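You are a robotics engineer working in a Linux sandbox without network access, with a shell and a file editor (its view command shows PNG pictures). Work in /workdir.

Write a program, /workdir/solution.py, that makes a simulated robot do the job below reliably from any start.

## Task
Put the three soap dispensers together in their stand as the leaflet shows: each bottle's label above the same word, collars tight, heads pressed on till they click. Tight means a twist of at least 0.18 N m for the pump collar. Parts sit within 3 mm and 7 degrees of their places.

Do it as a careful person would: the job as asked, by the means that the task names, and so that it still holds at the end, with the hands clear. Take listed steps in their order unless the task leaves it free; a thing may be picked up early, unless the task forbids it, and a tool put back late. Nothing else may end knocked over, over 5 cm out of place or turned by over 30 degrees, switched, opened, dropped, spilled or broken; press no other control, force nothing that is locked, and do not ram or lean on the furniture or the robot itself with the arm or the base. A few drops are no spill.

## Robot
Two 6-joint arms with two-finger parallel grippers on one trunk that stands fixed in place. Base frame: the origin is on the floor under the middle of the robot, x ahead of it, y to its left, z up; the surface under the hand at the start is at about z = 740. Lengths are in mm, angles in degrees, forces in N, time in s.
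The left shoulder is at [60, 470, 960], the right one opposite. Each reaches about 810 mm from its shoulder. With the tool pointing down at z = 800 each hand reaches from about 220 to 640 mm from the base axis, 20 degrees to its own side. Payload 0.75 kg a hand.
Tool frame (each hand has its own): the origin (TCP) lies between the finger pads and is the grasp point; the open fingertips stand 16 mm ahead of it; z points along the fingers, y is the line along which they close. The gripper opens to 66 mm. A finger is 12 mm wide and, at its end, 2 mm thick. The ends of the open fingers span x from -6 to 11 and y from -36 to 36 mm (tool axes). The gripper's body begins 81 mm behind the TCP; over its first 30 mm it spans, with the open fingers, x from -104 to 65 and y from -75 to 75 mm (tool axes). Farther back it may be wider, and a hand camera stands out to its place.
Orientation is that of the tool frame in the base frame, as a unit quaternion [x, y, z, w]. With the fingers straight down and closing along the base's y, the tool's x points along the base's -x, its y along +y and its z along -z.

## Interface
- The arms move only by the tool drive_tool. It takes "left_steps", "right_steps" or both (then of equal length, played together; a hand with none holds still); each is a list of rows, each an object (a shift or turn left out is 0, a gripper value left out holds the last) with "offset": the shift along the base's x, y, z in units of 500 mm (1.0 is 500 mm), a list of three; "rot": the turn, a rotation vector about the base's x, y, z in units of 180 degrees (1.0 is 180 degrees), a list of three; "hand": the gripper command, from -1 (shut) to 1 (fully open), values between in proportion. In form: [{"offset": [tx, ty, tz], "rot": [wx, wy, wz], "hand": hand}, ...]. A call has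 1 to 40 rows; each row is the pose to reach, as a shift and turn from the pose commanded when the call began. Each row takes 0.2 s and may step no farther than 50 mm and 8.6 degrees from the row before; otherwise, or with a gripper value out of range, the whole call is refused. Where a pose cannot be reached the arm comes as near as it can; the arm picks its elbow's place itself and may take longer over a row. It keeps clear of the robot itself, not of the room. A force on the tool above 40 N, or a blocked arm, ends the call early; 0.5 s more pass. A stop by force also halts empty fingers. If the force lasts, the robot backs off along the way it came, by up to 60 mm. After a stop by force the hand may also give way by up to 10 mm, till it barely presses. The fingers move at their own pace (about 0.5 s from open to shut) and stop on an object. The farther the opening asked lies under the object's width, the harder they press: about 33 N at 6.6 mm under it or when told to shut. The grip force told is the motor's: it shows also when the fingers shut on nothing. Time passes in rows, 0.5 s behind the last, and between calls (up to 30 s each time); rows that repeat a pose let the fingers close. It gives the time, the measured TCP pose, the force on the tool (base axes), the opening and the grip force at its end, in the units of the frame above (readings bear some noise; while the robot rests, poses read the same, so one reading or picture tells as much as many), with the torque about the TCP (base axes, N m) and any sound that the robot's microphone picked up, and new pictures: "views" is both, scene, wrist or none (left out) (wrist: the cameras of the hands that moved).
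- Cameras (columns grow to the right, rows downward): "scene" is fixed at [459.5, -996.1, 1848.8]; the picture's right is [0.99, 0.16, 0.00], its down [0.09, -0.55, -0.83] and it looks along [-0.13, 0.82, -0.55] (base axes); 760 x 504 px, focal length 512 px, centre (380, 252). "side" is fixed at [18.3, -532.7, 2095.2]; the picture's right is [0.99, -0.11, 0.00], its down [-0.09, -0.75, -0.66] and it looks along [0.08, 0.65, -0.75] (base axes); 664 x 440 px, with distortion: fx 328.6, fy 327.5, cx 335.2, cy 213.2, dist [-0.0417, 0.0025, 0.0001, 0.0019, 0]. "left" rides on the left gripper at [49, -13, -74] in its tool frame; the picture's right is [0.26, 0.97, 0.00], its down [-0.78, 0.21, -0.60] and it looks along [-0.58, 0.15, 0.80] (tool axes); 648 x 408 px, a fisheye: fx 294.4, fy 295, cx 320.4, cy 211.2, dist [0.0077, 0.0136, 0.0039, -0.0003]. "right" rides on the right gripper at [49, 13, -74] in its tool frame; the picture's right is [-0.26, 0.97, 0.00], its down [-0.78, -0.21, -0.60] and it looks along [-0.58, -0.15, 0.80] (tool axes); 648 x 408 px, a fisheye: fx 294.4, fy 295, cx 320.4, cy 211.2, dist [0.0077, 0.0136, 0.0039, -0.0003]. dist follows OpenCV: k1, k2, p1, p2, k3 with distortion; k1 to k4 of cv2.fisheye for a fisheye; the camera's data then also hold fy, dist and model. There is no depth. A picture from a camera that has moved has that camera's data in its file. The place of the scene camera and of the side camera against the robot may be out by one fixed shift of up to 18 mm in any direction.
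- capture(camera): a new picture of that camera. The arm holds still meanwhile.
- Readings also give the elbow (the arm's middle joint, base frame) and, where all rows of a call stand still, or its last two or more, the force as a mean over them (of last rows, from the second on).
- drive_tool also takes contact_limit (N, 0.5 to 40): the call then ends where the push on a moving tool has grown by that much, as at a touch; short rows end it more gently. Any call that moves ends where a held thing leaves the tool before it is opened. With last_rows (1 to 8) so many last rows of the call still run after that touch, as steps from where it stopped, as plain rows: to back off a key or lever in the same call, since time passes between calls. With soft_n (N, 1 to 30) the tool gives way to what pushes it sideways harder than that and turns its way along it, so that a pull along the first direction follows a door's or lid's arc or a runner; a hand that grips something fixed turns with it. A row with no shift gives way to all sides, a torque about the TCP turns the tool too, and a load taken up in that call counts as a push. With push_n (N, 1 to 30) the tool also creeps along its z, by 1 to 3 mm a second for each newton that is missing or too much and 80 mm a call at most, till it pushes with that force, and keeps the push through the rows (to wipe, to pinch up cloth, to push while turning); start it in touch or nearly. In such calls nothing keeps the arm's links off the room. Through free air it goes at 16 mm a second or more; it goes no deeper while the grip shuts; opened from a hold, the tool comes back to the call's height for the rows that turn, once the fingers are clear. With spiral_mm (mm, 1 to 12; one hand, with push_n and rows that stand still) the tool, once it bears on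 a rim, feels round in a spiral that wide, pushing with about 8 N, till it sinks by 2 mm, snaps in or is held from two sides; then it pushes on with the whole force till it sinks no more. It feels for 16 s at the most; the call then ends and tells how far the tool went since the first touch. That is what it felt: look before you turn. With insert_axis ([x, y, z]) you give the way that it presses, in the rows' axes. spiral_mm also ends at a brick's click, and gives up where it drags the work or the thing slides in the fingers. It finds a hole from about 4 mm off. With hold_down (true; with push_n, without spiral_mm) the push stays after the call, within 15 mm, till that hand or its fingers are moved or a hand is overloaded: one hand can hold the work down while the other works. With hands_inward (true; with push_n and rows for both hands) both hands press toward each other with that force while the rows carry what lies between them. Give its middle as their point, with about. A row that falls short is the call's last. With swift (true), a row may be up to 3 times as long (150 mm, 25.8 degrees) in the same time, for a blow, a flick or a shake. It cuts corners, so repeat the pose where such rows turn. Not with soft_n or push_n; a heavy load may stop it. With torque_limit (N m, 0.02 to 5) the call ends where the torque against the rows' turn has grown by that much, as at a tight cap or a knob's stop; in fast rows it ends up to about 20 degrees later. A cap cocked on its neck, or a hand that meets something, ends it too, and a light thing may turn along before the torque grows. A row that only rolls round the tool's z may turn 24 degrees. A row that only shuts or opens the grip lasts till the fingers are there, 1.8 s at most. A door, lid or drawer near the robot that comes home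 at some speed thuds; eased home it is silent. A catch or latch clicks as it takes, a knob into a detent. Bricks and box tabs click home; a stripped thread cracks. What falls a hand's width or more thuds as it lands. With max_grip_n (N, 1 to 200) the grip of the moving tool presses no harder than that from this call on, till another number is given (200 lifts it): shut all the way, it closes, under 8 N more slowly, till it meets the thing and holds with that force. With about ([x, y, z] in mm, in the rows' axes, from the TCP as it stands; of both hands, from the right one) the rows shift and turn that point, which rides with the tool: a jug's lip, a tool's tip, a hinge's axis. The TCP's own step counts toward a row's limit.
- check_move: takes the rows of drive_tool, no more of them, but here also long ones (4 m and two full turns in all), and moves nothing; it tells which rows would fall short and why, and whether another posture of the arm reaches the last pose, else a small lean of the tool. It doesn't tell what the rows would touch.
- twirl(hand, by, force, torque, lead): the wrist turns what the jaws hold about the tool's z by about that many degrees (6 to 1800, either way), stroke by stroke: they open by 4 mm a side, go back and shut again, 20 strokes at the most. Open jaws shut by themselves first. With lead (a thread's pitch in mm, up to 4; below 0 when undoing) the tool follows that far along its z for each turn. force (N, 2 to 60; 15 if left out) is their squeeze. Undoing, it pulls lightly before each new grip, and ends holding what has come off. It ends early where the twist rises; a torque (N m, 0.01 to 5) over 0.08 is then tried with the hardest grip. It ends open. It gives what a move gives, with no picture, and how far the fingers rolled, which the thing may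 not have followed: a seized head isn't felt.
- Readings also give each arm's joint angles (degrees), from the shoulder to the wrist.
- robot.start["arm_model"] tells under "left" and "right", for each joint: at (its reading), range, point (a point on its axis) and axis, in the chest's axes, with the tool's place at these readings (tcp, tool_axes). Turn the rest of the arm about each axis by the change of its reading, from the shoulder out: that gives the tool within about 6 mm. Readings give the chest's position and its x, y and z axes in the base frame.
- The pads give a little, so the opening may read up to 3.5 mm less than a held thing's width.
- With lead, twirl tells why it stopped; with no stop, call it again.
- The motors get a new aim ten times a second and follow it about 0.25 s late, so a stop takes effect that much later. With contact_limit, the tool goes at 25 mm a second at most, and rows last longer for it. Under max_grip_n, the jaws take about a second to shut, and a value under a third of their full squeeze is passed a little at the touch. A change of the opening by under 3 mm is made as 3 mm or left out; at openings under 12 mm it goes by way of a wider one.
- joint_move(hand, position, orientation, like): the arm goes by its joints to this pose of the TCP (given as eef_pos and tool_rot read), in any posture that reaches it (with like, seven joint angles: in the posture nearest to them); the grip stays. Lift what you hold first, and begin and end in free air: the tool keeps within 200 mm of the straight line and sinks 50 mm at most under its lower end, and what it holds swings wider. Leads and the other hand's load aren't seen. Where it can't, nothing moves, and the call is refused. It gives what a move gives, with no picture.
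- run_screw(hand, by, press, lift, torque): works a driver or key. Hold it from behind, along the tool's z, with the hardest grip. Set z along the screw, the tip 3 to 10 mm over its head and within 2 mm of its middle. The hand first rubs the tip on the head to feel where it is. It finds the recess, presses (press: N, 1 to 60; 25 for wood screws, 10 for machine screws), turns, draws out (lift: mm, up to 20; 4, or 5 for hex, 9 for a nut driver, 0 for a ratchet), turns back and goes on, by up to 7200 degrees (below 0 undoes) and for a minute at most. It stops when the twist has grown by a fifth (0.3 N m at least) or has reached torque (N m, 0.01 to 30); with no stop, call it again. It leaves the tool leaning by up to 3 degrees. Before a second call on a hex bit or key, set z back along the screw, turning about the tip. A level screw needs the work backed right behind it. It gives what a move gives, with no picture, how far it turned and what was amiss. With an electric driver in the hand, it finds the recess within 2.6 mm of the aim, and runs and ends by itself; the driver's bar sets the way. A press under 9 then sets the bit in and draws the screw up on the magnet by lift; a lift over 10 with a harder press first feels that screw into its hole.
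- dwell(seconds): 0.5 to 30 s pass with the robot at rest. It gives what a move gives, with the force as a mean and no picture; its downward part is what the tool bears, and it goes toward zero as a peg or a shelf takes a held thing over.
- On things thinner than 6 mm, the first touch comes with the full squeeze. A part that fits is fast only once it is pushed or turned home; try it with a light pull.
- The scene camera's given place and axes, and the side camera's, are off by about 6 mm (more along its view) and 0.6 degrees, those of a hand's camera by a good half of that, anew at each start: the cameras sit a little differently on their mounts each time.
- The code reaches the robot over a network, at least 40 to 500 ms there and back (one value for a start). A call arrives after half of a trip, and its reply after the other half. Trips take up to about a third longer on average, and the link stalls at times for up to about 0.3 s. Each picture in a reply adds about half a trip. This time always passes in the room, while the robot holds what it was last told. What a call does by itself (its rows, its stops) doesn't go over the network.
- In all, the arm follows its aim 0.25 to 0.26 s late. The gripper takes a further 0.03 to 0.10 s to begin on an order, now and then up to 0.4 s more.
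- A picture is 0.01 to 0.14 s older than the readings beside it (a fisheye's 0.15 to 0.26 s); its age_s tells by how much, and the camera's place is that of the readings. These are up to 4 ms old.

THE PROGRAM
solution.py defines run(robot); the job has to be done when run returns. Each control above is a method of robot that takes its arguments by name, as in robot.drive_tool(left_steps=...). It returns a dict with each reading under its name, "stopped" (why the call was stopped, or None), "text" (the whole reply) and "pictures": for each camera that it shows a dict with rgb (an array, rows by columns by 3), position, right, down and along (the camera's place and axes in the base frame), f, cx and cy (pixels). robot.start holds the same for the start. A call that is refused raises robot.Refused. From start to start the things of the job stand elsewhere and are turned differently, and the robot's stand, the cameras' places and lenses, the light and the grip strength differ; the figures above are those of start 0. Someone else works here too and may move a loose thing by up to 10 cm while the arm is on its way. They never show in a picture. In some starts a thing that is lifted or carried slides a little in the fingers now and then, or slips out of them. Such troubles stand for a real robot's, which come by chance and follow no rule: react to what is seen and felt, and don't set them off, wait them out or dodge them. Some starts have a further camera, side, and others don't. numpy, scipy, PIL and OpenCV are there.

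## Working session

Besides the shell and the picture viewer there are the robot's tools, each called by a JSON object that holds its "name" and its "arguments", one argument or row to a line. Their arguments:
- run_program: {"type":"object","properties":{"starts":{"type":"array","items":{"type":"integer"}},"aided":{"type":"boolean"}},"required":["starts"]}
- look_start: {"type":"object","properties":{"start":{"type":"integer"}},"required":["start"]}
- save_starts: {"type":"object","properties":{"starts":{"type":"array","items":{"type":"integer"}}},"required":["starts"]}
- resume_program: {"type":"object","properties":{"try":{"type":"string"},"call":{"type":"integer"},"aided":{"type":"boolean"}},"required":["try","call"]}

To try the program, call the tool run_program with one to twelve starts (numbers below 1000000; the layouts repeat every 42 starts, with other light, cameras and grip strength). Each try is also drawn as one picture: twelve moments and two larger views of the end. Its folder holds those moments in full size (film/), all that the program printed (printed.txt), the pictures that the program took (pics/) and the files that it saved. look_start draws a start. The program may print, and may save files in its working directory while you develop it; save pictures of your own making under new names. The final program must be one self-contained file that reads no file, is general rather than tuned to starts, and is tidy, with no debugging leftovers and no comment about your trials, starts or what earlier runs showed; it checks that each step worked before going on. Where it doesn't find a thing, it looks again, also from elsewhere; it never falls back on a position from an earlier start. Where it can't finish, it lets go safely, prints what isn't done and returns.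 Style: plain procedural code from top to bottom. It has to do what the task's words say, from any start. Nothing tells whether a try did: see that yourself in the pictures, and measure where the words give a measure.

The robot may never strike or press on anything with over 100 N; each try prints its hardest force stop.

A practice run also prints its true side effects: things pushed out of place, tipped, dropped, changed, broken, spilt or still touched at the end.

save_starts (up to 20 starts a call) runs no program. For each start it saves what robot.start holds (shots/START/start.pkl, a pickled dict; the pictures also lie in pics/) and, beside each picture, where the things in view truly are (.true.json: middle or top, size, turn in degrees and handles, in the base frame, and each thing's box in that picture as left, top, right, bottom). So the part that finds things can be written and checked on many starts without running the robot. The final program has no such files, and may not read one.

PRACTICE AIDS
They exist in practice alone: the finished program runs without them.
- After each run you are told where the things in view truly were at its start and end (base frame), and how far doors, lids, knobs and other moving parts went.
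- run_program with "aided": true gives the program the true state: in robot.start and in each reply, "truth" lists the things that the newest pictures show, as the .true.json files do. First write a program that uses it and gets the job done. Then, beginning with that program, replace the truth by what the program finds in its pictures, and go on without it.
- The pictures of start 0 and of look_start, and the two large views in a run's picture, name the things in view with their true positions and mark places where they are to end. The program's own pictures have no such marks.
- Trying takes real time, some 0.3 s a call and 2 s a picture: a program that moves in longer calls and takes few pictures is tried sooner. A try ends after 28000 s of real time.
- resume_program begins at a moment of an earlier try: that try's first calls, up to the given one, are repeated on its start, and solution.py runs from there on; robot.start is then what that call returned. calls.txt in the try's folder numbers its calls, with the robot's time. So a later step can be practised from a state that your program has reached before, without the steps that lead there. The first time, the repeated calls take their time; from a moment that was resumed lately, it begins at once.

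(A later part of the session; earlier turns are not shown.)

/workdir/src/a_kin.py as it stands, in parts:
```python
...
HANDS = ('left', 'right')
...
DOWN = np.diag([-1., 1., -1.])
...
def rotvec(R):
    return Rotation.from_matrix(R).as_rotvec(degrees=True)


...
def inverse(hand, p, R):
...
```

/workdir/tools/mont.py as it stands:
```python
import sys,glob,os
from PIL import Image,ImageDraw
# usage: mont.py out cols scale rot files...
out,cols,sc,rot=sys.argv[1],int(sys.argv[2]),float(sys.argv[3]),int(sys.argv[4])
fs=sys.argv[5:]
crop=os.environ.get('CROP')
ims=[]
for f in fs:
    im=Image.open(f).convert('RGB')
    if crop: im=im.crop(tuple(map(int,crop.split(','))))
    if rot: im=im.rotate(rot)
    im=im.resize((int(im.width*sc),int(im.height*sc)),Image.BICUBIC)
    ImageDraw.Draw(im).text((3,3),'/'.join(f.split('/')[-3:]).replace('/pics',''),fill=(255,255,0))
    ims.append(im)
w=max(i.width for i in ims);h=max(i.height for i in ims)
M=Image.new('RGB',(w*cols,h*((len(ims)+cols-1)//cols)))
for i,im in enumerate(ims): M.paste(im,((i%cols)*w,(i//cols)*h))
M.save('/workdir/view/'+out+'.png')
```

View /workdir/view/a.png

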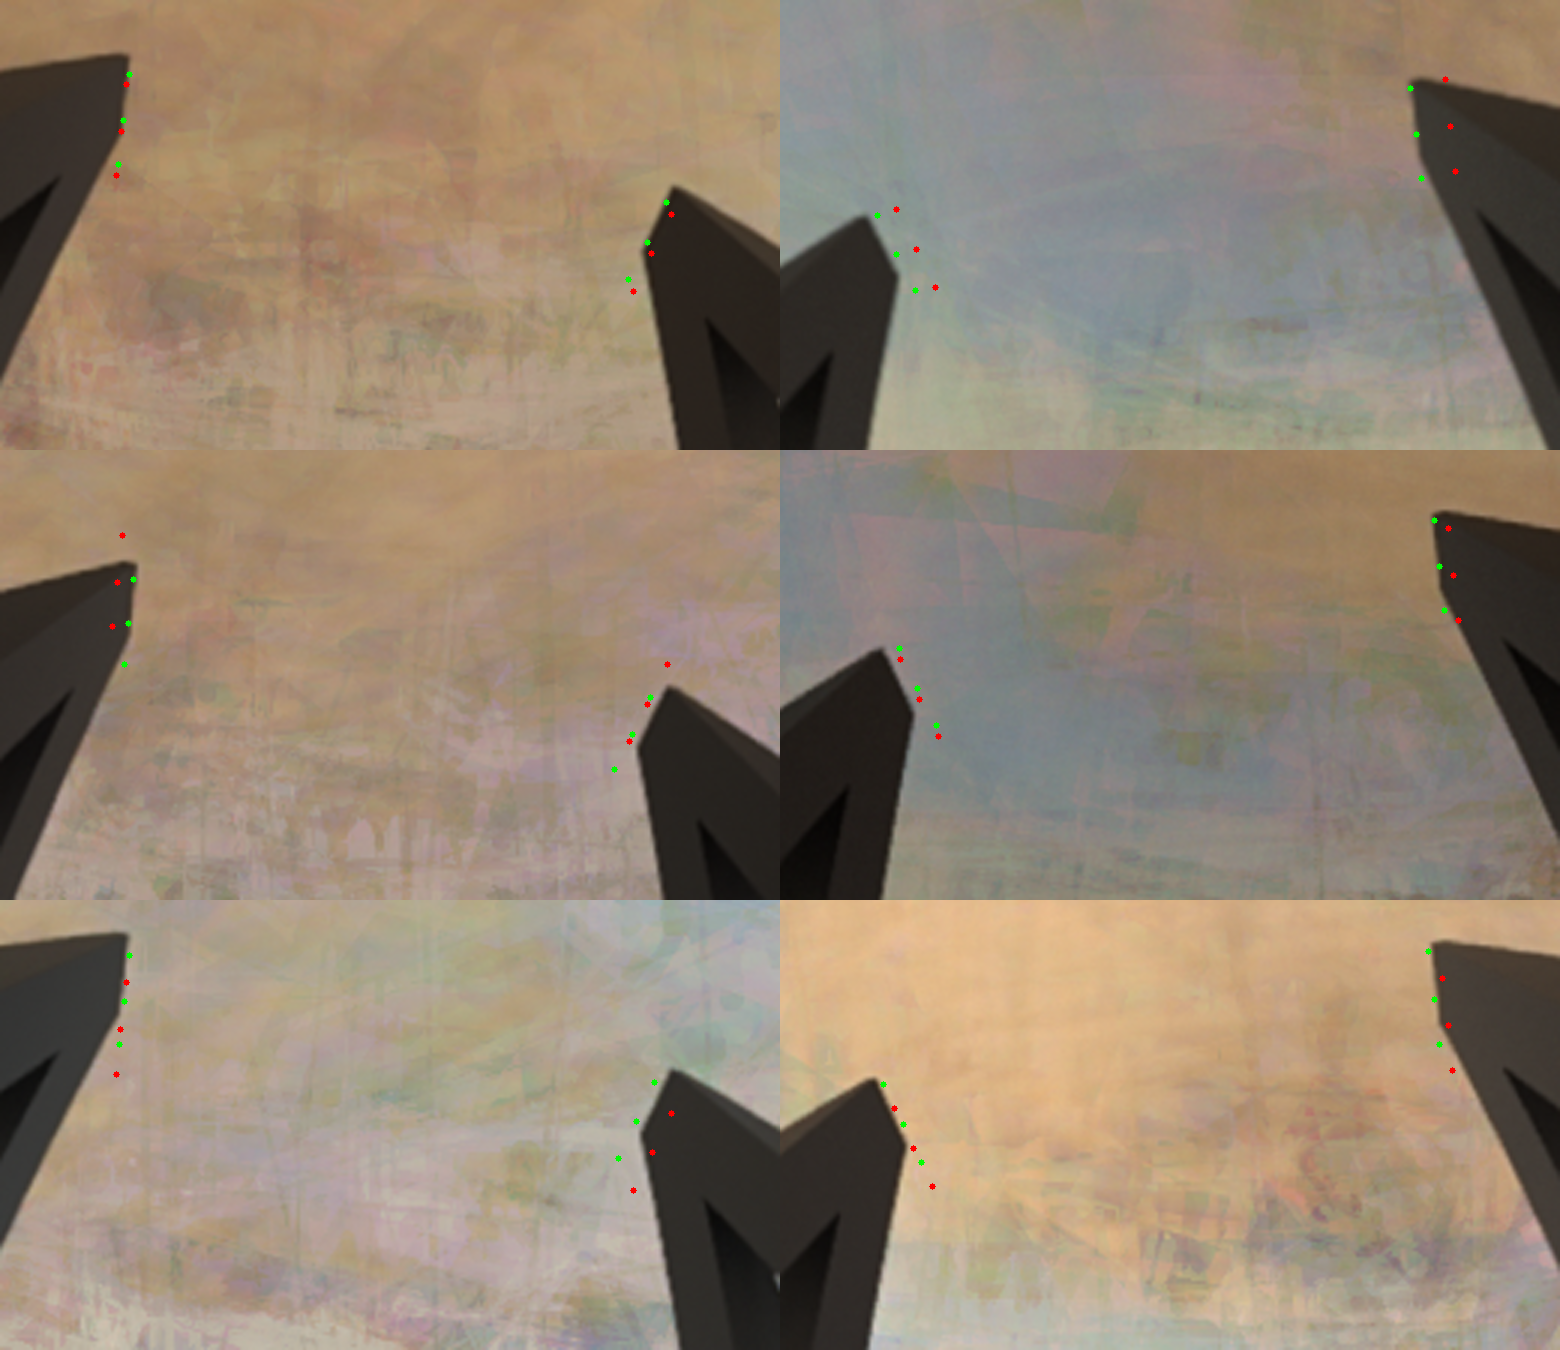

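```bash
cd /workdir; df -h . | tail -1; cat > tools/an2.py <<'E'
import sys,pickle
exec(open('/workdir/src/a_kin.py').read())
np.set_printoptions(precision=2,suppress=True,linewidth=200)
for s in (0,2,3):
  log=pickle.load(open(f'runs/007_start{s}/log.pkl','rb'))
  for h in HANDS:
    L=[l for l in log if l[0]==h]
    dR=DOWN@L[0][1][1].T
    D=[]
    for a,b in zip(L[1:],L[2:]):
        q0=inverse(h,np.array(a[2][h+'_eef_pos']),Rotation.from_quat(a[2][h+'_tool_rot']).as_matrix()); q=inverse(h,np.array(b[2][h+'_eef_pos']),Rotation.from_quat(b[2][h+'_tool_rot']).as_matrix())
        c=inverse(h,b[1][0],b[1][1]@L[0][1][1].T@DOWN); c0=inverse(h,a[1][0],a[1][1]@L[0][1][1].T@DOWN)
        D.append((c-c0,q-q0,c-q,b[3] is not None))
    dc,dq,u,big=map(np.array,zip(*D))
    print(s,h,'start err',rotvec(dR))
    for nm,m in (('big',big),('small',~big)):
        print('  ',nm,' '.join('j%d +%.2f(%.2f) -%.2f(%.2f) |'%(j,u[m&(dq[:,j]>.25),j].mean(),u[m&(dq[:,j]>.25),j].std(),-u[m&(dq[:,j]<-.25),j].mean(),u[m&(dq[:,j]<-.25),j].std()) for j in range(6)))
E
python3 tools/an2.py
```

```text
/dev/vda        252G  2.1G   80G   3% /
0 left start err [-0.69 -0.57  0.11]
   big j0 +0.20(0.22) --0.02(0.23) | j1 +0.19(0.35) -0.56(0.65) | j2 +0.60(0.50) -0.24(0.37) | j3 +0.07(0.30) -0.13(0.24) | j4 +-0.84(0.35) -1.37(0.26) | j5 +0.53(0.26) --0.18(0.38) |
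   small j0 +0.18(0.10) -0.08(0.14) | j1 +0.01(0.15) -1.33(0.25) | j2 +0.49(0.21) --0.08(0.23) | j3 +0.09(0.22) --0.03(0.33) | j4 +-0.95(0.25) -1.03(0.22) | j5 +0.02(0.31) --0.15(0.27) |
0 right start err [ 0.8  -0.34 -0.23]
   big j0 +0.09(0.12) -0.02(0.15) | j1 +0.41(0.47) -0.43(0.52) | j2 +0.27(0.50) -0.43(0.64) | j3 +0.16(0.29) -0.22(0.45) | j4 +-0.59(0.40) -1.18(0.38) | j5 +0.48(0.40) --0.26(0.24) |
   small j0 +0.12(0.11) -0.16(0.13) | j1 +0.17(0.12) -1.02(0.15) | j2 +0.43(0.15) --0.12(0.32) | j3 +0.17(0.26) -0.07(0.17) | j4 +-0.82(0.33) -1.06(0.35) | j5 +0.36(0.20) --0.06(0.25) |
2 left start err [-0.46 -0.57  0.23]
   big j0 +0.12(0.21) --0.09(0.22) | j1 +0.26(0.23) -0.56(0.67) | j2 +0.44(0.45) -0.32(0.28) | j3 +0.01(0.29) -0.26(0.28) | j4 +-0.63(0.26) -1.26(0.35) | j5 +0.53(0.25) --0.34(0.52) |
   small j0 +0.20(0.09) -0.01(0.15) | j1 +0.19(0.05) -1.44(0.16) | j2 +0.35(0.17) --0.03(0.21) | j3 +-0.12(0.27) --0.14(0.16) | j4 +-0.75(0.32) -0.91(0.16) | j5 +0.29(0.42) --0.32(0.25) |
2 right start err [ 0.92 -0.46 -0.23]
   big j0 +0.18(0.17) -0.01(0.19) | j1 +0.62(0.33) -0.43(0.57) | j2 +0.67(0.59) -0.46(0.66) | j3 +0.12(0.39) -0.38(0.54) | j4 +-0.94(0.43) -1.68(0.46) | j5 +0.59(0.33) --0.31(0.55) |
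   small j0 +0.23(0.07) -0.11(0.09) | j1 +0.37(0.12) -1.06(0.12) | j2 +0.54(0.33) --0.15(0.27) | j3 +0.12(0.24) -0.09(0.24) | j4 +-1.40(0.28) -1.48(0.21) | j5 +0.48(0.25) --0.24(0.23) |
3 left start err [-0.8  -0.57  0.11]
   big j0 +0.20(0.23) -0.04(0.31) | j1 +0.29(0.36) -0.48(0.73) | j2 +1.06(0.58) --0.09(0.44) | j3 +0.15(0.41) -0.22(0.24) | j4 +-1.34(0.31) -1.90(0.27) | j5 +0.43(0.29) --0.13(0.58) |
   small j0 +0.23(0.08) -0.04(0.14) | j1 +0.17(0.13) -1.33(0.28) | j2 +1.06(0.31) --0.52(0.14) | j3 +0.24(0.23) --0.22(0.42) | j4 +-1.56(0.36) -1.52(0.22) | j5 +-0.26(0.42) -0.06(0.22) |
3 right start err [ 0.57 -0.46 -0.23]
   big j0 +0.10(0.18) -0.07(0.16) | j1 +0.33(0.34) -0.70(0.52) | j2 +0.31(0.33) -0.56(0.41) | j3 +0.15(0.31) -0.28(0.56) | j4 +-0.47(0.31) -0.91(0.33) | j5 +0.52(0.47) --0.22(0.40) |
   small j0 +0.16(0.08) -0.14(0.11) | j1 +0.17(0.20) -1.36(0.13) | j2 +0.48(0.32) -0.16(0.28) | j3 +0.28(0.24) -0.12(0.21) | j4 +-0.83(0.23) -0.72(0.25) | j5 +0.31(0.18) --0.10(0.24) |
```

{"name": "run_program", "arguments": {
  "starts": [0,1,3,4,5,17,18,28,32,36,37,21],
  "aided": true
}}

```text
start 0: the program ran to its end; ended at 49 s after 18 calls; force stops 0; side effects: none; picture: runs/008_start0/film.png
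truly, at the start (base frame, mm): dispenser stand middle [570.0, 168.0, 769.0], turned -107.0 degrees; blue dispenser bottle middle [611.0, 353.0, 805.0], turned -168.0 degrees; neck seal middle [350.0, 453.0, 756.0], turned 12.0 degrees; soap pump middle [543.0, -43.0, 816.0], turned -90.0 degrees; pump spring middle [293.0, 94.0, 760.0], turned -61.0 degrees; green dispenser bottle middle [601.0, 712.0, 765.0], turned -17.0 degrees; neck seal middle [416.0, 357.0, 756.0], turned -39.0 degrees; soap pump middle [542.0, -98.0, 816.0], turned -90.0 degrees; pump spring middle [466.0, -13.0, 760.0], turned -67.0 degrees; orange dispenser bottle middle [432.0, 260.0, 805.0], turned -178.0 degrees; neck seal middle [401.0, 439.0, 756.0], turned -73.0 degrees; soap pump middle [542.0, -153.0, 816.0], turned -90.0 degrees; pump spring middle [405.0, 31.0, 760.0], turned -5.0 degrees; pump collar middle [325.0, 326.0, 761.0], turned -8.0 degrees; pump head middle [425.0, 129.0, 762.0], turned -161.0 degrees; pump collar middle [508.0, 519.0, 761.0], turned 137.0 degrees
truly, at the end (base frame, mm): dispenser stand middle [570.0, 168.0, 769.0], turned -107.0 degrees; blue dispenser bottle middle [611.0, 353.0, 805.0], turned -168.0 degrees; neck seal middle [350.0, 453.0, 756.0], turned 12.0 degrees; soap pump middle [543.0, -43.0, 816.0], turned -90.0 degrees; pump spring middle [293.0, 94.0, 760.0], turned -61.0 degrees; green dispenser bottle middle [601.0, 712.0, 765.0], turned -17.0 degrees; soap pump middle [542.0, -98.0, 816.0], turned -90.0 degrees; orange dispenser bottle middle [432.0, 260.0, 805.0], turned -178.0 degrees; neck seal middle [401.0, 439.0, 756.0], turned -73.0 degrees; soap pump middle [542.0, -153.0, 816.0], turned -90.0 degrees; pump spring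 middle [405.0, 31.0, 760.0], turned -5.0 degrees; pump collar middle [325.0, 326.0, 761.0], turned -8.0 degrees; pump collar middle [508.0, 519.0, 761.0], turned 137.0 degrees; pump head middle [450.0, -214.0, 762.0], turned -16.0 degrees; pump collar middle [314.0, 157.0, 761.0], turned 176.0 degrees; pump head middle [365.0, 92.0, 762.0], turned 88.0 degrees
kind 1

start 1: the program ran to its end; ended at 99 s after 28 calls; force stops 0; side effects: none; picture: runs/008_start1/film.png
truly, at the start (base frame, mm): dispenser stand middle [466.0, 189.0, 769.0], turned -101.0 degrees; blue dispenser bottle middle [587.0, 471.0, 805.0], turned -105.0 degrees; neck seal middle [440.0, 383.0, 756.0], turned 101.0 degrees; soap pump middle [549.0, -55.0, 816.0], turned -90.0 degrees; pump spring middle [384.0, -196.0, 760.0], turned 96.0 degrees; green dispenser bottle middle [608.0, 681.0, 765.0], turned -81.0 degrees; neck seal middle [405.0, 567.0, 756.0], turned -101.0 degrees; soap pump middle [549.0, -110.0, 816.0], turned -90.0 degrees; pump spring middle [579.0, 94.0, 760.0], turned -23.0 degrees; orange dispenser bottle middle [374.0, 397.0, 805.0], turned -17.0 degrees; neck seal middle [286.0, 359.0, 756.0], turned 156.0 degrees; soap pump middle [549.0, -165.0, 816.0], turned -90.0 degrees; pump spring middle [623.0, -49.0, 760.0], turned -152.0 degrees; pump collar middle [468.0, 558.0, 761.0], turned 134.0 degrees; pump head middle [596.0, 253.0, 762.0], turned 79.0 degrees; pump collar middle [331.0, 484.0, 761.0], turned 120.0 degrees
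truly, at the end (base frame, mm): dispenser stand middle [466.0, 189.0, 769.0], turned -101.0 degrees; blue dispenser bottle middle [587.0, 471.0, 805.0], turned -105.0 degrees; neck seal middle [440.0, 383.0, 756.0], turned 101.0 degrees; soap pump middle [549.0, -55.0, 816.0], turned -90.0 degrees; pump spring middle [384.0, -196.0, 760.0], turned 96.0 degrees; green dispenser bottle middle [608.0, 681.0, 765.0], turned -81.0 degrees; neck seal middle [405.0, 567.0, 756.0], turned -101.0 degrees; soap pump middle [549.0, -110.0, 816.0], turned -90.0 degrees; pump spring middle [579.0, 94.0, 760.0], turned -23.0 degrees; orange dispenser bottle middle [374.0, 397.0, 805.0], turned -17.0 degrees; neck seal middle [286.0, 359.0, 756.0], turned 156.0 degrees; soap pump middle [549.0, -165.0, 816.0], turned -90.0 degrees; pump spring middle [623.0, -49.0, 760.0], turned -152.0 degrees; pump collar middle [468.0, 558.0, 761.0], turned 134.0 degrees; pump head middle [596.0, 253.0, 762.0], turned 79.0 degrees; pump collar middle [331.0, 484.0, 761.0], turned 120.0 degrees
kind 0

start 3: the program ran to its end; ended at 47 s after 18 calls; force stops 0; side effects: none; picture: runs/008_start3/film.png
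truly, at the start (base frame, mm): dispenser stand middle [504.0, -15.0, 769.0], turned -90.0 degrees; blue dispenser bottle middle [545.0, 306.0, 805.0], turned -145.0 degrees; neck seal middle [419.0, 172.0, 756.0], turned -163.0 degrees; soap pump middle [545.0, -250.0, 816.0], turned -90.0 degrees; pump spring middle [401.0, -184.0, 760.0], turned 92.0 degrees; green dispenser bottle middle [608.0, 391.0, 805.0], turned 138.0 degrees; neck seal middle [330.0, 212.0, 756.0], turned -175.0 degrees; soap pump middle [546.0, -305.0, 816.0], turned -90.0 degrees; pump spring middle [569.0, -164.0, 760.0], turned 158.0 degrees; orange dispenser bottle middle [448.0, 291.0, 805.0], turned 82.0 degrees; soap pump middle [546.0, -360.0, 816.0], turned -90.0 degrees; pump spring middle [419.0, 128.0, 760.0], turned 98.0 degrees; pump collar middle [450.0, 435.0, 756.0], turned -16.0 degrees; pump head middle [455.0, -434.0, 762.0], turned -124.0 degrees; pump collar middle [291.0, 92.0, 761.0], turned -175.0 degrees; pump head middle [624.0, -81.0, 750.0], turned -109.0 degrees
truly, at the end (base frame, mm): dispenser stand middle [504.0, -15.0, 769.0], turned -90.0 degrees; blue dispenser bottle middle [545.0, 306.0, 805.0], turned -145.0 degrees; neck seal middle [419.0, 172.0, 756.0], turned -163.0 degrees; soap pump middle [545.0, -250.0, 816.0], turned -90.0 degrees; pump spring middle [401.0, -184.0, 760.0], turned 92.0 degrees; green dispenser bottle middle [608.0, 391.0, 805.0], turned 138.0 degrees; neck seal middle [330.0, 212.0, 756.0], turned -175.0 degrees; soap pump middle [546.0, -305.0, 816.0], turned -90.0 degrees; pump spring middle [569.0, -164.0, 760.0], turned 158.0 degrees; orange dispenser bottle middle [448.0, 291.0, 805.0], turned 82.0 degrees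; soap pump middle [546.0, -360.0, 816.0], turned -90.0 degrees; pump collar middle [450.0, 435.0, 756.0], turned -16.0 degrees; pump head middle [455.0, -434.0, 762.0], turned -124.0 degrees; pump collar middle [291.0, 92.0, 761.0], turned -175.0 degrees; pump head middle [624.0, -81.0, 750.0], turned -109.0 degrees; pump collar middle [325.0, 21.0, 761.0], turned -112.0 degrees
kind 1

start 4: the program ran to its end; ended at 93 s after 28 calls; force stops 0; side effects: none; picture: runs/008_start4/film.png
truly, at the start (base frame, mm): dispenser stand middle [506.0, 247.0, 769.0], turned 86.0 degrees; blue dispenser bottle middle [381.0, 564.0, 805.0], turned -168.0 degrees; neck seal middle [639.0, 390.0, 751.0], turned -43.0 degrees; soap pump middle [552.0, -25.0, 816.0], turned -91.0 degrees; pump spring middle [527.0, 74.0, 760.0], turned -11.0 degrees; green dispenser bottle middle [508.0, 526.0, 805.0], turned 162.0 degrees; neck seal middle [324.0, 392.0, 756.0], turned 160.0 degrees; soap pump middle [551.0, -80.0, 816.0], turned -91.0 degrees; pump spring middle [460.0, -17.0, 760.0], turned -46.0 degrees; orange dispenser bottle middle [324.0, 329.0, 805.0], turned -13.0 degrees; neck seal middle [396.0, 397.0, 756.0], turned 174.0 degrees; soap pump middle [550.0, -135.0, 816.0], turned -91.0 degrees; pump spring middle [411.0, 239.0, 760.0], turned 10.0 degrees; pump collar middle [626.0, 216.0, 761.0], turned 39.0 degrees; pump head middle [325.0, 241.0, 762.0], turned -178.0 degrees; pump collar middle [468.0, 629.0, 761.0], turned 11.0 degrees
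truly, at the end (base frame, mm): dispenser stand middle [506.0, 247.0, 769.0], turned 86.0 degrees; blue dispenser bottle middle [381.0, 564.0, 805.0], turned -168.0 degrees; neck seal middle [639.0, 390.0, 751.0], turned -43.0 degrees; soap pump middle [552.0, -25.0, 816.0], turned -91.0 degrees; pump spring middle [527.0, 74.0, 760.0], turned -11.0 degrees; green dispenser bottle middle [508.0, 526.0, 805.0], turned 162.0 degrees; soap pump middle [551.0, -80.0, 816.0], turned -91.0 degrees; pump spring middle [460.0, -17.0, 760.0], turned -46.0 degrees; orange dispenser bottle middle [324.0, 329.0, 805.0], turned -13.0 degrees; neck seal middle [396.0, 397.0, 756.0], turned 174.0 degrees; soap pump middle [550.0, -135.0, 816.0], turned -91.0 degrees; pump spring middle [411.0, 239.0, 760.0], turned 10.0 degrees; pump collar middle [626.0, 216.0, 761.0], turned 39.0 degrees; pump head middle [325.0, 241.0, 762.0], turned -178.0 degrees; pump collar middle [468.0, 629.0, 761.0], turned 11.0 degrees; pump head middle [370.0, 65.0, 762.0], turned -115.0 degrees
kind 0

start 5: the program ran to its end; ended at 52 s after 18 calls; force stops 0; side effects: none; picture: runs/008_start5/film.png
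truly, at the start (base frame, mm): dispenser stand middle [463.0, -73.0, 769.0], turned -91.0 degrees; blue dispenser bottle middle [563.0, 33.0, 805.0], turned -125.0 degrees; neck seal middle [339.0, 302.0, 756.0], turned 146.0 degrees; soap pump middle [499.0, -308.0, 816.0], turned -91.0 degrees; pump spring middle [447.0, 99.0, 760.0], turned -95.0 degrees; green dispenser bottle middle [464.0, 458.0, 765.0], turned 1.0 degrees; neck seal middle [577.0, 341.0, 756.0], turned -157.0 degrees; soap pump middle [499.0, -363.0, 816.0], turned -91.0 degrees; pump spring middle [566.0, -41.0, 760.0], turned -110.0 degrees; orange dispenser bottle middle [363.0, 97.0, 805.0], turned -80.0 degrees; neck seal middle [407.0, 179.0, 756.0], turned 16.0 degrees; soap pump middle [498.0, -418.0, 816.0], turned -91.0 degrees; pump spring middle [396.0, 38.0, 760.0], turned -65.0 degrees; pump collar middle [330.0, -17.0, 761.0], turned -169.0 degrees; pump head middle [270.0, -397.0, 762.0], turned -8.0 degrees; pump collar middle [552.0, -103.0, 761.0], turned -66.0 degrees
truly, at the end (base frame, mm): dispenser stand middle [463.0, -73.0, 769.0], turned -91.0 degrees; blue dispenser bottle middle [563.0, 33.0, 805.0], turned -125.0 degrees; neck seal middle [339.0, 302.0, 756.0], turned 146.0 degrees; soap pump middle [499.0, -308.0, 816.0], turned -91.0 degrees; green dispenser bottle middle [464.0, 458.0, 765.0], turned 1.0 degrees; neck seal middle [577.0, 341.0, 756.0], turned -157.0 degrees; soap pump middle [499.0, -363.0, 816.0], turned -91.0 degrees; pump spring middle [566.0, -41.0, 760.0], turned -110.0 degrees; orange dispenser bottle middle [363.0, 97.0, 805.0], turned -80.0 degrees; neck seal middle [407.0, 179.0, 756.0], turned 16.0 degrees; soap pump middle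 [498.0, -418.0, 816.0], turned -91.0 degrees; pump spring middle [396.0, 38.0, 760.0], turned -65.0 degrees; pump collar middle [330.0, -17.0, 761.0], turned -169.0 degrees; pump head middle [270.0, -397.0, 762.0], turned -8.0 degrees; pump collar middle [552.0, -103.0, 761.0], turned -66.0 degrees; pump head middle [254.0, -152.0, 762.0], turned 132.0 degrees
kind 1

start 17: the program ran to its end; ended at 90 s after 28 calls; force stops 0; side effects: none; picture: runs/008_start17/film.png
truly, at the start (base frame, mm): dispenser stand middle [522.0, -23.0, 769.0], turned 95.0 degrees; blue dispenser bottle middle [396.0, 343.0, 805.0], turned -162.0 degrees; neck seal middle [423.0, 264.0, 756.0], turned -94.0 degrees; soap pump middle [507.0, -278.0, 816.0], turned -89.0 degrees; pump spring middle [337.0, 91.0, 760.0], turned -8.0 degrees; green dispenser bottle middle [612.0, 186.0, 794.0], turned 180.0 degrees; neck seal middle [343.0, 174.0, 756.0], turned -135.0 degrees; soap pump middle [508.0, -333.0, 816.0], turned -89.0 degrees; pump spring middle [312.0, -410.0, 760.0], turned 124.0 degrees; orange dispenser bottle middle [374.0, -134.0, 805.0], turned 145.0 degrees; neck seal middle [291.0, 211.0, 756.0], turned -173.0 degrees; soap pump middle [509.0, -388.0, 816.0], turned -89.0 degrees; pump spring middle [375.0, 80.0, 760.0], turned 13.0 degrees; pump collar middle [503.0, 407.0, 757.0], turned 143.0 degrees; pump head middle [317.0, -266.0, 762.0], turned 151.0 degrees; pump collar middle [437.0, 0.0, 761.0], turned 37.0 degrees
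truly, at the end (base frame, mm): dispenser stand middle [522.0, -23.0, 769.0], turned 95.0 degrees; blue dispenser bottle middle [396.0, 343.0, 805.0], turned -162.0 degrees; neck seal middle [423.0, 264.0, 756.0], turned -94.0 degrees; soap pump middle [507.0, -278.0, 816.0], turned -89.0 degrees; pump spring middle [337.0, 91.0, 760.0], turned -8.0 degrees; green dispenser bottle middle [612.0, 186.0, 794.0], turned 180.0 degrees; neck seal middle [343.0, 174.0, 756.0], turned -135.0 degrees; soap pump middle [508.0, -333.0, 816.0], turned -89.0 degrees; pump spring middle [312.0, -410.0, 760.0], turned 124.0 degrees; orange dispenser bottle middle [374.0, -134.0, 805.0], turned 145.0 degrees; neck seal middle [291.0, 211.0, 756.0], turned -173.0 degrees; soap pump middle [509.0, -388.0, 816.0], turned -89.0 degrees; pump spring middle [375.0, 80.0, 760.0], turned 13.0 degrees; pump collar middle [503.0, 407.0, 757.0], turned 143.0 degrees; pump head middle [317.0, -266.0, 762.0], turned 151.0 degrees; pump collar middle [437.0, 0.0, 761.0], turned 37.0 degrees
kind 0

start 18: the program ran to its end; ended at 84 s after 28 calls; force stops 0; side effects: none; picture: runs/008_start18/film.png
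truly, at the start (base frame, mm): dispenser stand middle [520.0, 178.0, 769.0], turned -91.0 degrees; blue dispenser bottle middle [400.0, 534.0, 805.0], turned -91.0 degrees; neck seal middle [453.0, 617.0, 756.0], turned -24.0 degrees; soap pump middle [557.0, -58.0, 816.0], turned -91.0 degrees; pump spring middle [425.0, 123.0, 760.0], turned 17.0 degrees; green dispenser bottle middle [356.0, 441.0, 805.0], turned -22.0 degrees; neck seal middle [598.0, 250.0, 756.0], turned -159.0 degrees; soap pump middle [556.0, -113.0, 816.0], turned -91.0 degrees; pump spring middle [296.0, 13.0, 760.0], turned 176.0 degrees; orange dispenser bottle middle [407.0, 239.0, 805.0], turned -19.0 degrees; neck seal middle [421.0, 74.0, 756.0], turned 128.0 degrees; soap pump middle [555.0, -168.0, 816.0], turned -91.0 degrees; pump spring middle [394.0, -207.0, 760.0], turned -139.0 degrees; pump collar middle [322.0, 322.0, 761.0], turned -110.0 degrees; pump head middle [653.0, 169.0, 749.0], turned 107.0 degrees; pump collar middle [626.0, 420.0, 761.0], turned 123.0 degrees
truly, at the end (base frame, mm): dispenser stand middle [520.0, 178.0, 769.0], turned -91.0 degrees; blue dispenser bottle middle [400.0, 534.0, 805.0], turned -91.0 degrees; neck seal middle [453.0, 617.0, 756.0], turned -24.0 degrees; soap pump middle [557.0, -58.0, 816.0], turned -91.0 degrees; pump spring middle [425.0, 123.0, 760.0], turned 17.0 degrees; green dispenser bottle middle [356.0, 441.0, 805.0], turned -22.0 degrees; neck seal middle [598.0, 250.0, 756.0], turned -159.0 degrees; soap pump middle [556.0, -113.0, 816.0], turned -91.0 degrees; pump spring middle [296.0, 13.0, 760.0], turned 176.0 degrees; orange dispenser bottle middle [407.0, 239.0, 805.0], turned -19.0 degrees; neck seal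 middle [421.0, 74.0, 756.0], turned 128.0 degrees; soap pump middle [555.0, -168.0, 816.0], turned -91.0 degrees; pump spring middle [394.0, -207.0, 760.0], turned -139.0 degrees; pump collar middle [322.0, 322.0, 761.0], turned -110.0 degrees; pump head middle [653.0, 169.0, 749.0], turned 107.0 degrees; pump collar middle [626.0, 420.0, 761.0], turned 123.0 degrees
kind 0

start 28: the program ran to its end; ended at 82 s after 74 calls; force stops 0; side effects: none; picture: runs/008_start28/film.png
truly, at the start (base frame, mm): dispenser stand middle [509.0, 80.0, 769.0], turned -89.0 degrees; blue dispenser bottle middle [455.0, 386.0, 805.0], turned -112.0 degrees; neck seal middle [519.0, 307.0, 756.0], turned 116.0 degrees; soap pump middle [552.0, -154.0, 816.0], turned -89.0 degrees; pump spring middle [571.0, 81.0, 760.0], turned 180.0 degrees; green dispenser bottle middle [479.0, 548.0, 800.0], turned 46.0 degrees; neck seal middle [407.0, 163.0, 756.0], turned -90.0 degrees; soap pump middle [553.0, -209.0, 816.0], turned -89.0 degrees; pump spring middle [427.0, 53.0, 760.0], turned -117.0 degrees; orange dispenser bottle middle [314.0, 79.0, 805.0], turned -75.0 degrees; neck seal middle [364.0, 275.0, 756.0], turned -4.0 degrees; soap pump middle [554.0, -264.0, 816.0], turned -89.0 degrees; pump spring middle [348.0, -261.0, 760.0], turned -15.0 degrees; pump collar middle [392.0, 471.0, 761.0], turned -139.0 degrees; pump head middle [296.0, -38.0, 762.0], turned 31.0 degrees; pump collar middle [349.0, 341.0, 761.0], turned -43.0 degrees
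truly, at the end (base frame, mm): dispenser stand middle [509.0, 80.0, 769.0], turned -89.0 degrees; blue dispenser bottle middle [455.0, 386.0, 805.0], turned -112.0 degrees; neck seal middle [519.0, 307.0, 756.0], turned 116.0 degrees; soap pump middle [552.0, -154.0, 816.0], turned -89.0 degrees; pump spring middle [571.0, 81.0, 760.0], turned 180.0 degrees; green dispenser bottle middle [479.0, 548.0, 800.0], turned 46.0 degrees; neck seal middle [407.0, 163.0, 756.0], turned -90.0 degrees; soap pump middle [553.0, -209.0, 816.0], turned -89.0 degrees; pump spring middle [427.0, 53.0, 760.0], turned -117.0 degrees; orange dispenser bottle middle [314.0, 79.0, 805.0], turned -75.0 degrees; neck seal middle [364.0, 275.0, 756.0], turned -4.0 degrees; soap pump middle [554.0, -264.0, 816.0], turned -89.0 degrees; pump spring middle [348.0, -261.0, 760.0], turned -15.0 degrees; pump collar middle [392.0, 471.0, 761.0], turned -139.0 degrees; pump head middle [296.0, -38.0, 762.0], turned 31.0 degrees; pump collar middle [349.0, 341.0, 761.0], turned -43.0 degrees
kind 2

start 32: the program ran to its end; ended at 104 s after 74 calls; force stops 0; side effects: none; picture: runs/008_start32/film.png
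truly, at the start (base frame, mm): dispenser stand middle [417.0, 202.0, 769.0], turned 5.0 degrees; blue dispenser bottle middle [618.0, 381.0, 805.0], turned 62.0 degrees; neck seal middle [490.0, 459.0, 756.0], turned -38.0 degrees; soap pump middle [561.0, -66.0, 816.0], turned -90.0 degrees; pump spring middle [655.0, 295.0, 748.0], turned 86.0 degrees; green dispenser bottle middle [347.0, 436.0, 805.0], turned 93.0 degrees; neck seal middle [546.0, 605.0, 756.0], turned 100.0 degrees; soap pump middle [562.0, -121.0, 816.0], turned -90.0 degrees; pump spring middle [401.0, 71.0, 760.0], turned -176.0 degrees; orange dispenser bottle middle [422.0, 564.0, 805.0], turned 145.0 degrees; neck seal middle [312.0, 117.0, 756.0], turned 120.0 degrees; soap pump middle [562.0, -176.0, 816.0], turned -90.0 degrees; pump spring middle [439.0, -298.0, 748.0], turned -35.0 degrees; pump collar middle [516.0, 335.0, 761.0], turned 6.0 degrees; pump head middle [615.0, 68.0, 762.0], turned 162.0 degrees; pump collar middle [310.0, 33.0, 761.0], turned -36.0 degrees
truly, at the end (base frame, mm): dispenser stand middle [417.0, 202.0, 769.0], turned 5.0 degrees; blue dispenser bottle middle [618.0, 381.0, 805.0], turned 62.0 degrees; neck seal middle [490.0, 459.0, 756.0], turned -38.0 degrees; soap pump middle [561.0, -66.0, 816.0], turned -90.0 degrees; pump spring middle [655.0, 295.0, 748.0], turned 86.0 degrees; green dispenser bottle middle [347.0, 436.0, 805.0], turned 93.0 degrees; soap pump middle [562.0, -121.0, 816.0], turned -90.0 degrees; pump spring middle [401.0, 71.0, 760.0], turned -176.0 degrees; orange dispenser bottle middle [422.0, 564.0, 805.0], turned 145.0 degrees; neck seal middle [312.0, 117.0, 756.0], turned 120.0 degrees; soap pump middle [562.0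, -176.0, 816.0], turned -90.0 degrees; pump spring middle [439.0, -298.0, 748.0], turned -35.0 degrees; pump collar middle [516.0, 335.0, 761.0], turned 6.0 degrees; pump head middle [615.0, 68.0, 762.0], turned 162.0 degrees; pump collar middle [310.0, 33.0, 761.0], turned -36.0 degrees; pump head middle [303.0, -90.0, 762.0], turned 176.0 degrees
kind 2

start 36: the program ran to its end; ended at 97 s after 28 calls; force stops 0; side effects: none; picture: runs/008_start36/film.png
truly, at the start (base frame, mm): dispenser stand middle [509.0, 68.0, 769.0], turned -89.0 degrees; blue dispenser bottle middle [664.0, 174.0, 795.0], turned 0.0 degrees; neck seal middle [353.0, 462.0, 756.0], turned 84.0 degrees; soap pump middle [554.0, -166.0, 816.0], turned -89.0 degrees; pump spring middle [464.0, 289.0, 760.0], turned -158.0 degrees; green dispenser bottle middle [512.0, 354.0, 805.0], turned -54.0 degrees; neck seal middle [370.0, 112.0, 756.0], turned -68.0 degrees; soap pump middle [555.0, -221.0, 816.0], turned -89.0 degrees; pump spring middle [603.0, 66.0, 760.0], turned 74.0 degrees; orange dispenser bottle middle [547.0, 468.0, 805.0], turned 102.0 degrees; neck seal middle [322.0, 317.0, 756.0], turned 122.0 degrees; soap pump middle [556.0, -276.0, 816.0], turned -89.0 degrees; pump spring middle [624.0, -121.0, 760.0], turned -86.0 degrees; pump collar middle [315.0, -29.0, 761.0], turned -137.0 degrees; pump head middle [413.0, -274.0, 762.0], turned -47.0 degrees; pump collar middle [390.0, 201.0, 761.0], turned 116.0 degrees
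truly, at the end (base frame, mm): dispenser stand middle [509.0, 68.0, 769.0], turned -89.0 degrees; blue dispenser bottle middle [664.0, 174.0, 795.0], turned 0.0 degrees; neck seal middle [353.0, 462.0, 756.0], turned 84.0 degrees; soap pump middle [554.0, -166.0, 816.0], turned -89.0 degrees; pump spring middle [464.0, 289.0, 760.0], turned -158.0 degrees; green dispenser bottle middle [512.0, 354.0, 805.0], turned -54.0 degrees; neck seal middle [370.0, 112.0, 756.0], turned -68.0 degrees; soap pump middle [555.0, -221.0, 816.0], turned -89.0 degrees; pump spring middle [603.0, 66.0, 760.0], turned 74.0 degrees; orange dispenser bottle middle [547.0, 468.0, 805.0], turned 102.0 degrees; neck seal middle [322.0, 317.0, 756.0], turned 122.0 degrees; soap pump middle [556.0, -276.0, 816.0], turned -89.0 degrees; pump spring middle [624.0, -121.0, 760.0], turned -86.0 degrees; pump collar middle [315.0, -29.0, 761.0], turned -137.0 degrees; pump head middle [413.0, -274.0, 762.0], turned -47.0 degrees; pump collar middle [390.0, 201.0, 761.0], turned 116.0 degrees
kind 0

start 37: the program ran to its end; ended at 104 s after 74 calls; force stops 0; side effects: none; picture: runs/008_start37/film.png
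truly, at the start (base frame, mm): dispenser stand middle [514.0, -67.0, 769.0], turned -89.0 degrees; blue dispenser bottle middle [604.0, 187.0, 805.0], turned 66.0 degrees; neck seal middle [409.0, -35.0, 756.0], turned 119.0 degrees; soap pump middle [557.0, -302.0, 816.0], turned -89.0 degrees; pump spring middle [643.0, -110.0, 748.0], turned -55.0 degrees; green dispenser bottle middle [584.0, 351.0, 805.0], turned 78.0 degrees; neck seal middle [486.0, 351.0, 756.0], turned -130.0 degrees; soap pump middle [558.0, -357.0, 816.0], turned -89.0 degrees; pump spring middle [325.0, 16.0, 760.0], turned 175.0 degrees; orange dispenser bottle middle [516.0, 145.0, 805.0], turned -167.0 degrees; neck seal middle [604.0, 268.0, 756.0], turned 4.0 degrees; soap pump middle [558.0, -412.0, 816.0], turned -89.0 degrees; pump spring middle [295.0, 77.0, 760.0], turned -8.0 degrees; pump collar middle [435.0, 318.0, 761.0], turned -70.0 degrees; pump head middle [653.0, -318.0, 749.0], turned 61.0 degrees; pump collar middle [419.0, -222.0, 761.0], turned 142.0 degrees
truly, at the end (base frame, mm): dispenser stand middle [514.0, -67.0, 769.0], turned -89.0 degrees; blue dispenser bottle middle [604.0, 187.0, 805.0], turned 66.0 degrees; neck seal middle [409.0, -35.0, 756.0], turned 119.0 degrees; soap pump middle [557.0, -302.0, 816.0], turned -89.0 degrees; pump spring middle [643.0, -110.0, 748.0], turned -55.0 degrees; green dispenser bottle middle [584.0, 351.0, 805.0], turned 78.0 degrees; neck seal middle [486.0, 351.0, 756.0], turned -130.0 degrees; soap pump middle [558.0, -357.0, 816.0], turned -89.0 degrees; pump spring middle [325.0, 16.0, 760.0], turned 175.0 degrees; orange dispenser bottle middle [516.0, 145.0, 805.0], turned -167.0 degrees; neck seal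 middle [604.0, 268.0, 756.0], turned 4.0 degrees; soap pump middle [558.0, -412.0, 816.0], turned -89.0 degrees; pump spring middle [295.0, 77.0, 760.0], turned -8.0 degrees; pump collar middle [435.0, 318.0, 761.0], turned -70.0 degrees; pump head middle [653.0, -318.0, 749.0], turned 61.0 degrees; pump collar middle [419.0, -222.0, 761.0], turned 142.0 degrees
kind 2

start 21: the program ran to its end; ended at 84 s after 28 calls; force stops 0; side effects: none; picture: runs/008_start21/film.png
truly, at the start (base frame, mm): dispenser stand middle [585.0, 99.0, 769.0], turned 102.0 degrees; blue dispenser bottle middle [579.0, 330.0, 805.0], turned 132.0 degrees; neck seal middle [483.0, 369.0, 756.0], turned -95.0 degrees; soap pump middle [560.0, -197.0, 816.0], turned -91.0 degrees; pump spring middle [607.0, -117.0, 760.0], turned 95.0 degrees; green dispenser bottle middle [408.0, 456.0, 805.0], turned 139.0 degrees; neck seal middle [492.0, 445.0, 756.0], turned -151.0 degrees; soap pump middle [560.0, -252.0, 816.0], turned -91.0 degrees; pump spring middle [305.0, 70.0, 760.0], turned 170.0 degrees; orange dispenser bottle middle [559.0, 557.0, 765.0], turned -177.0 degrees; neck seal middle [455.0, 6.0, 756.0], turned -18.0 degrees; soap pump middle [559.0, -307.0, 816.0], turned -91.0 degrees; pump spring middle [420.0, -164.0, 760.0], turned -26.0 degrees; pump collar middle [464.0, 56.0, 761.0], turned 19.0 degrees; pump head middle [348.0, -259.0, 762.0], turned 173.0 degrees; pump collar middle [429.0, -116.0, 761.0], turned -98.0 degrees
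truly, at the end (base frame, mm): dispenser stand middle [585.0, 99.0, 769.0], turned 102.0 degrees; blue dispenser bottle middle [579.0, 330.0, 805.0], turned 132.0 degrees; neck seal middle [483.0, 369.0, 756.0], turned -95.0 degrees; soap pump middle [560.0, -197.0, 816.0], turned -91.0 degrees; pump spring middle [607.0, -117.0, 760.0], turned 95.0 degrees; green dispenser bottle middle [408.0, 456.0, 805.0], turned 139.0 degrees; neck seal middle [492.0, 445.0, 756.0], turned -151.0 degrees; soap pump middle [560.0, -252.0, 816.0], turned -91.0 degrees; pump spring middle [305.0, 70.0, 760.0], turned 170.0 degrees; orange dispenser bottle middle [559.0, 557.0, 765.0], turned -177.0 degrees; neck seal middle [455.0, 6.0, 756.0], turned -18.0 degrees; soap pump middle [559.0, -307.0, 816.0], turned -91.0 degrees; pump spring middle [420.0, -164.0, 760.0], turned -26.0 degrees; pump collar middle [464.0, 56.0, 761.0], turned 19.0 degrees; pump head middle [348.0, -259.0, 762.0], turned 173.0 degrees; pump collar middle [429.0, -116.0, 761.0], turned -98.0 degrees
kind 0
```

```bash
cat /tmp/mon.txt | awk 'NR%2==0'
```

```text
06:14:07 Mem: 3984 334 3572 13 297 3650 0.14 0.51 0.41 1/126 1840
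06:14:37 Mem: 3984 330 3672 13 200 3653 0.08 0.46 0.40 1/126 1852
06:15:07 Mem: 3984 564 3365 13 273 3420 0.12 0.43 0.39 1/141 1896
06:15:37 Mem: 3984 614 3303 13 285 3370 0.07 0.39 0.38 1/145 1916
06:16:07 Mem: 3984 798 3113 13 291 3186 0.32 0.43 0.39 3/158 1953
06:16:37 Mem: 3984 1030 2891 13 281 2953 0.27 0.40 0.38 1/176 2000
06:17:07 Mem: 3984 1045 2861 13 297 2939 0.22 0.38 0.37 2/176 2012
06:17:37 Mem: 3984 984 2908 13 311 2999 0.19 0.36 0.36 1/173 2024
06:18:07 Mem: 3984 982 2886 13 336 3002 0.28 0.36 0.36 2/172 2045
06:18:37 Mem: 3984 872 2965 13 367 3112 0.24 0.34 0.36 1/165 2066
06:19:07 Mem: 3984 645 3157 13 403 3339 0.14 0.30 0.35 4/148 2124
06:19:37 Mem: 3984 442 3339 13 424 3542 0.26 0.32 0.35 1/134 2163
06:20:08 Mem: 3984 349 3441 13 415 3635 0.22 0.31 0.35 2/128 2193
```

```bash
cd /workdir; cat > /tmp/t.py <<'E'
import sys; sys.path.insert(0,'tools')
from load import *
L=load('runs/008_start1')
for l in L: print(l[0],l[1],l[3]['clock'],round(l[4]-L[0][4],1),[p['file'][-13:] for p in l[3]['pictures'].values()])
E
python3 /tmp/t.py | tail -22; cd runs/008_start1; python3 ../../tools/mont.py a 3 1 180 $(ls pics/*right.png | sed -n '11,16p')
```

```text
7 drive_tool 23.6 70.5 ['009_right.png', '/009_left.png']
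8 drive_tool 27.4 79.7 ['011_right.png', '/011_left.png']
9 drive_tool 32.6 90.4 ['012_right.png', '/012_left.png']
10 drive_tool 36.5 95.0 []
11 drive_tool 39.2 98.4 []
12 drive_tool 43.6 113.7 ['017_right.png', '/017_left.png']
13 drive_tool 46.5 123.4 ['018_right.png', '/018_left.png']
14 drive_tool 49.4 133.5 ['020_right.png', '/020_left.png']
15 drive_tool 52.9 142.7 ['021_right.png', '/021_left.png']
16 drive_tool 56.9 152.7 ['023_right.png', '/023_left.png']
17 drive_tool 59.8 159.0 ['024_right.png', '/024_left.png']
18 drive_tool 63.4 164.8 ['026_right.png', '/026_left.png']
19 drive_tool 68.1 169.4 []
20 drive_tool 69.9 171.6 []
21 drive_tool 74.3 178.3 ['030_right.png', '/030_left.png']
22 drive_tool 77.3 185.6 ['032_right.png', '/032_left.png']
23 drive_tool 80.2 191.3 ['033_right.png', '/033_left.png']
24 drive_tool 83.8 197.4 ['035_right.png', '/035_left.png']
25 drive_tool 87.7 203.4 ['036_right.png', '/036_left.png']
26 drive_tool 90.8 208.4 ['038_right.png', '/038_left.png']
27 drive_tool 94.4 214.1 ['039_right.png', '/039_left.png']
28 drive_tool 99.1 218.0 []
```

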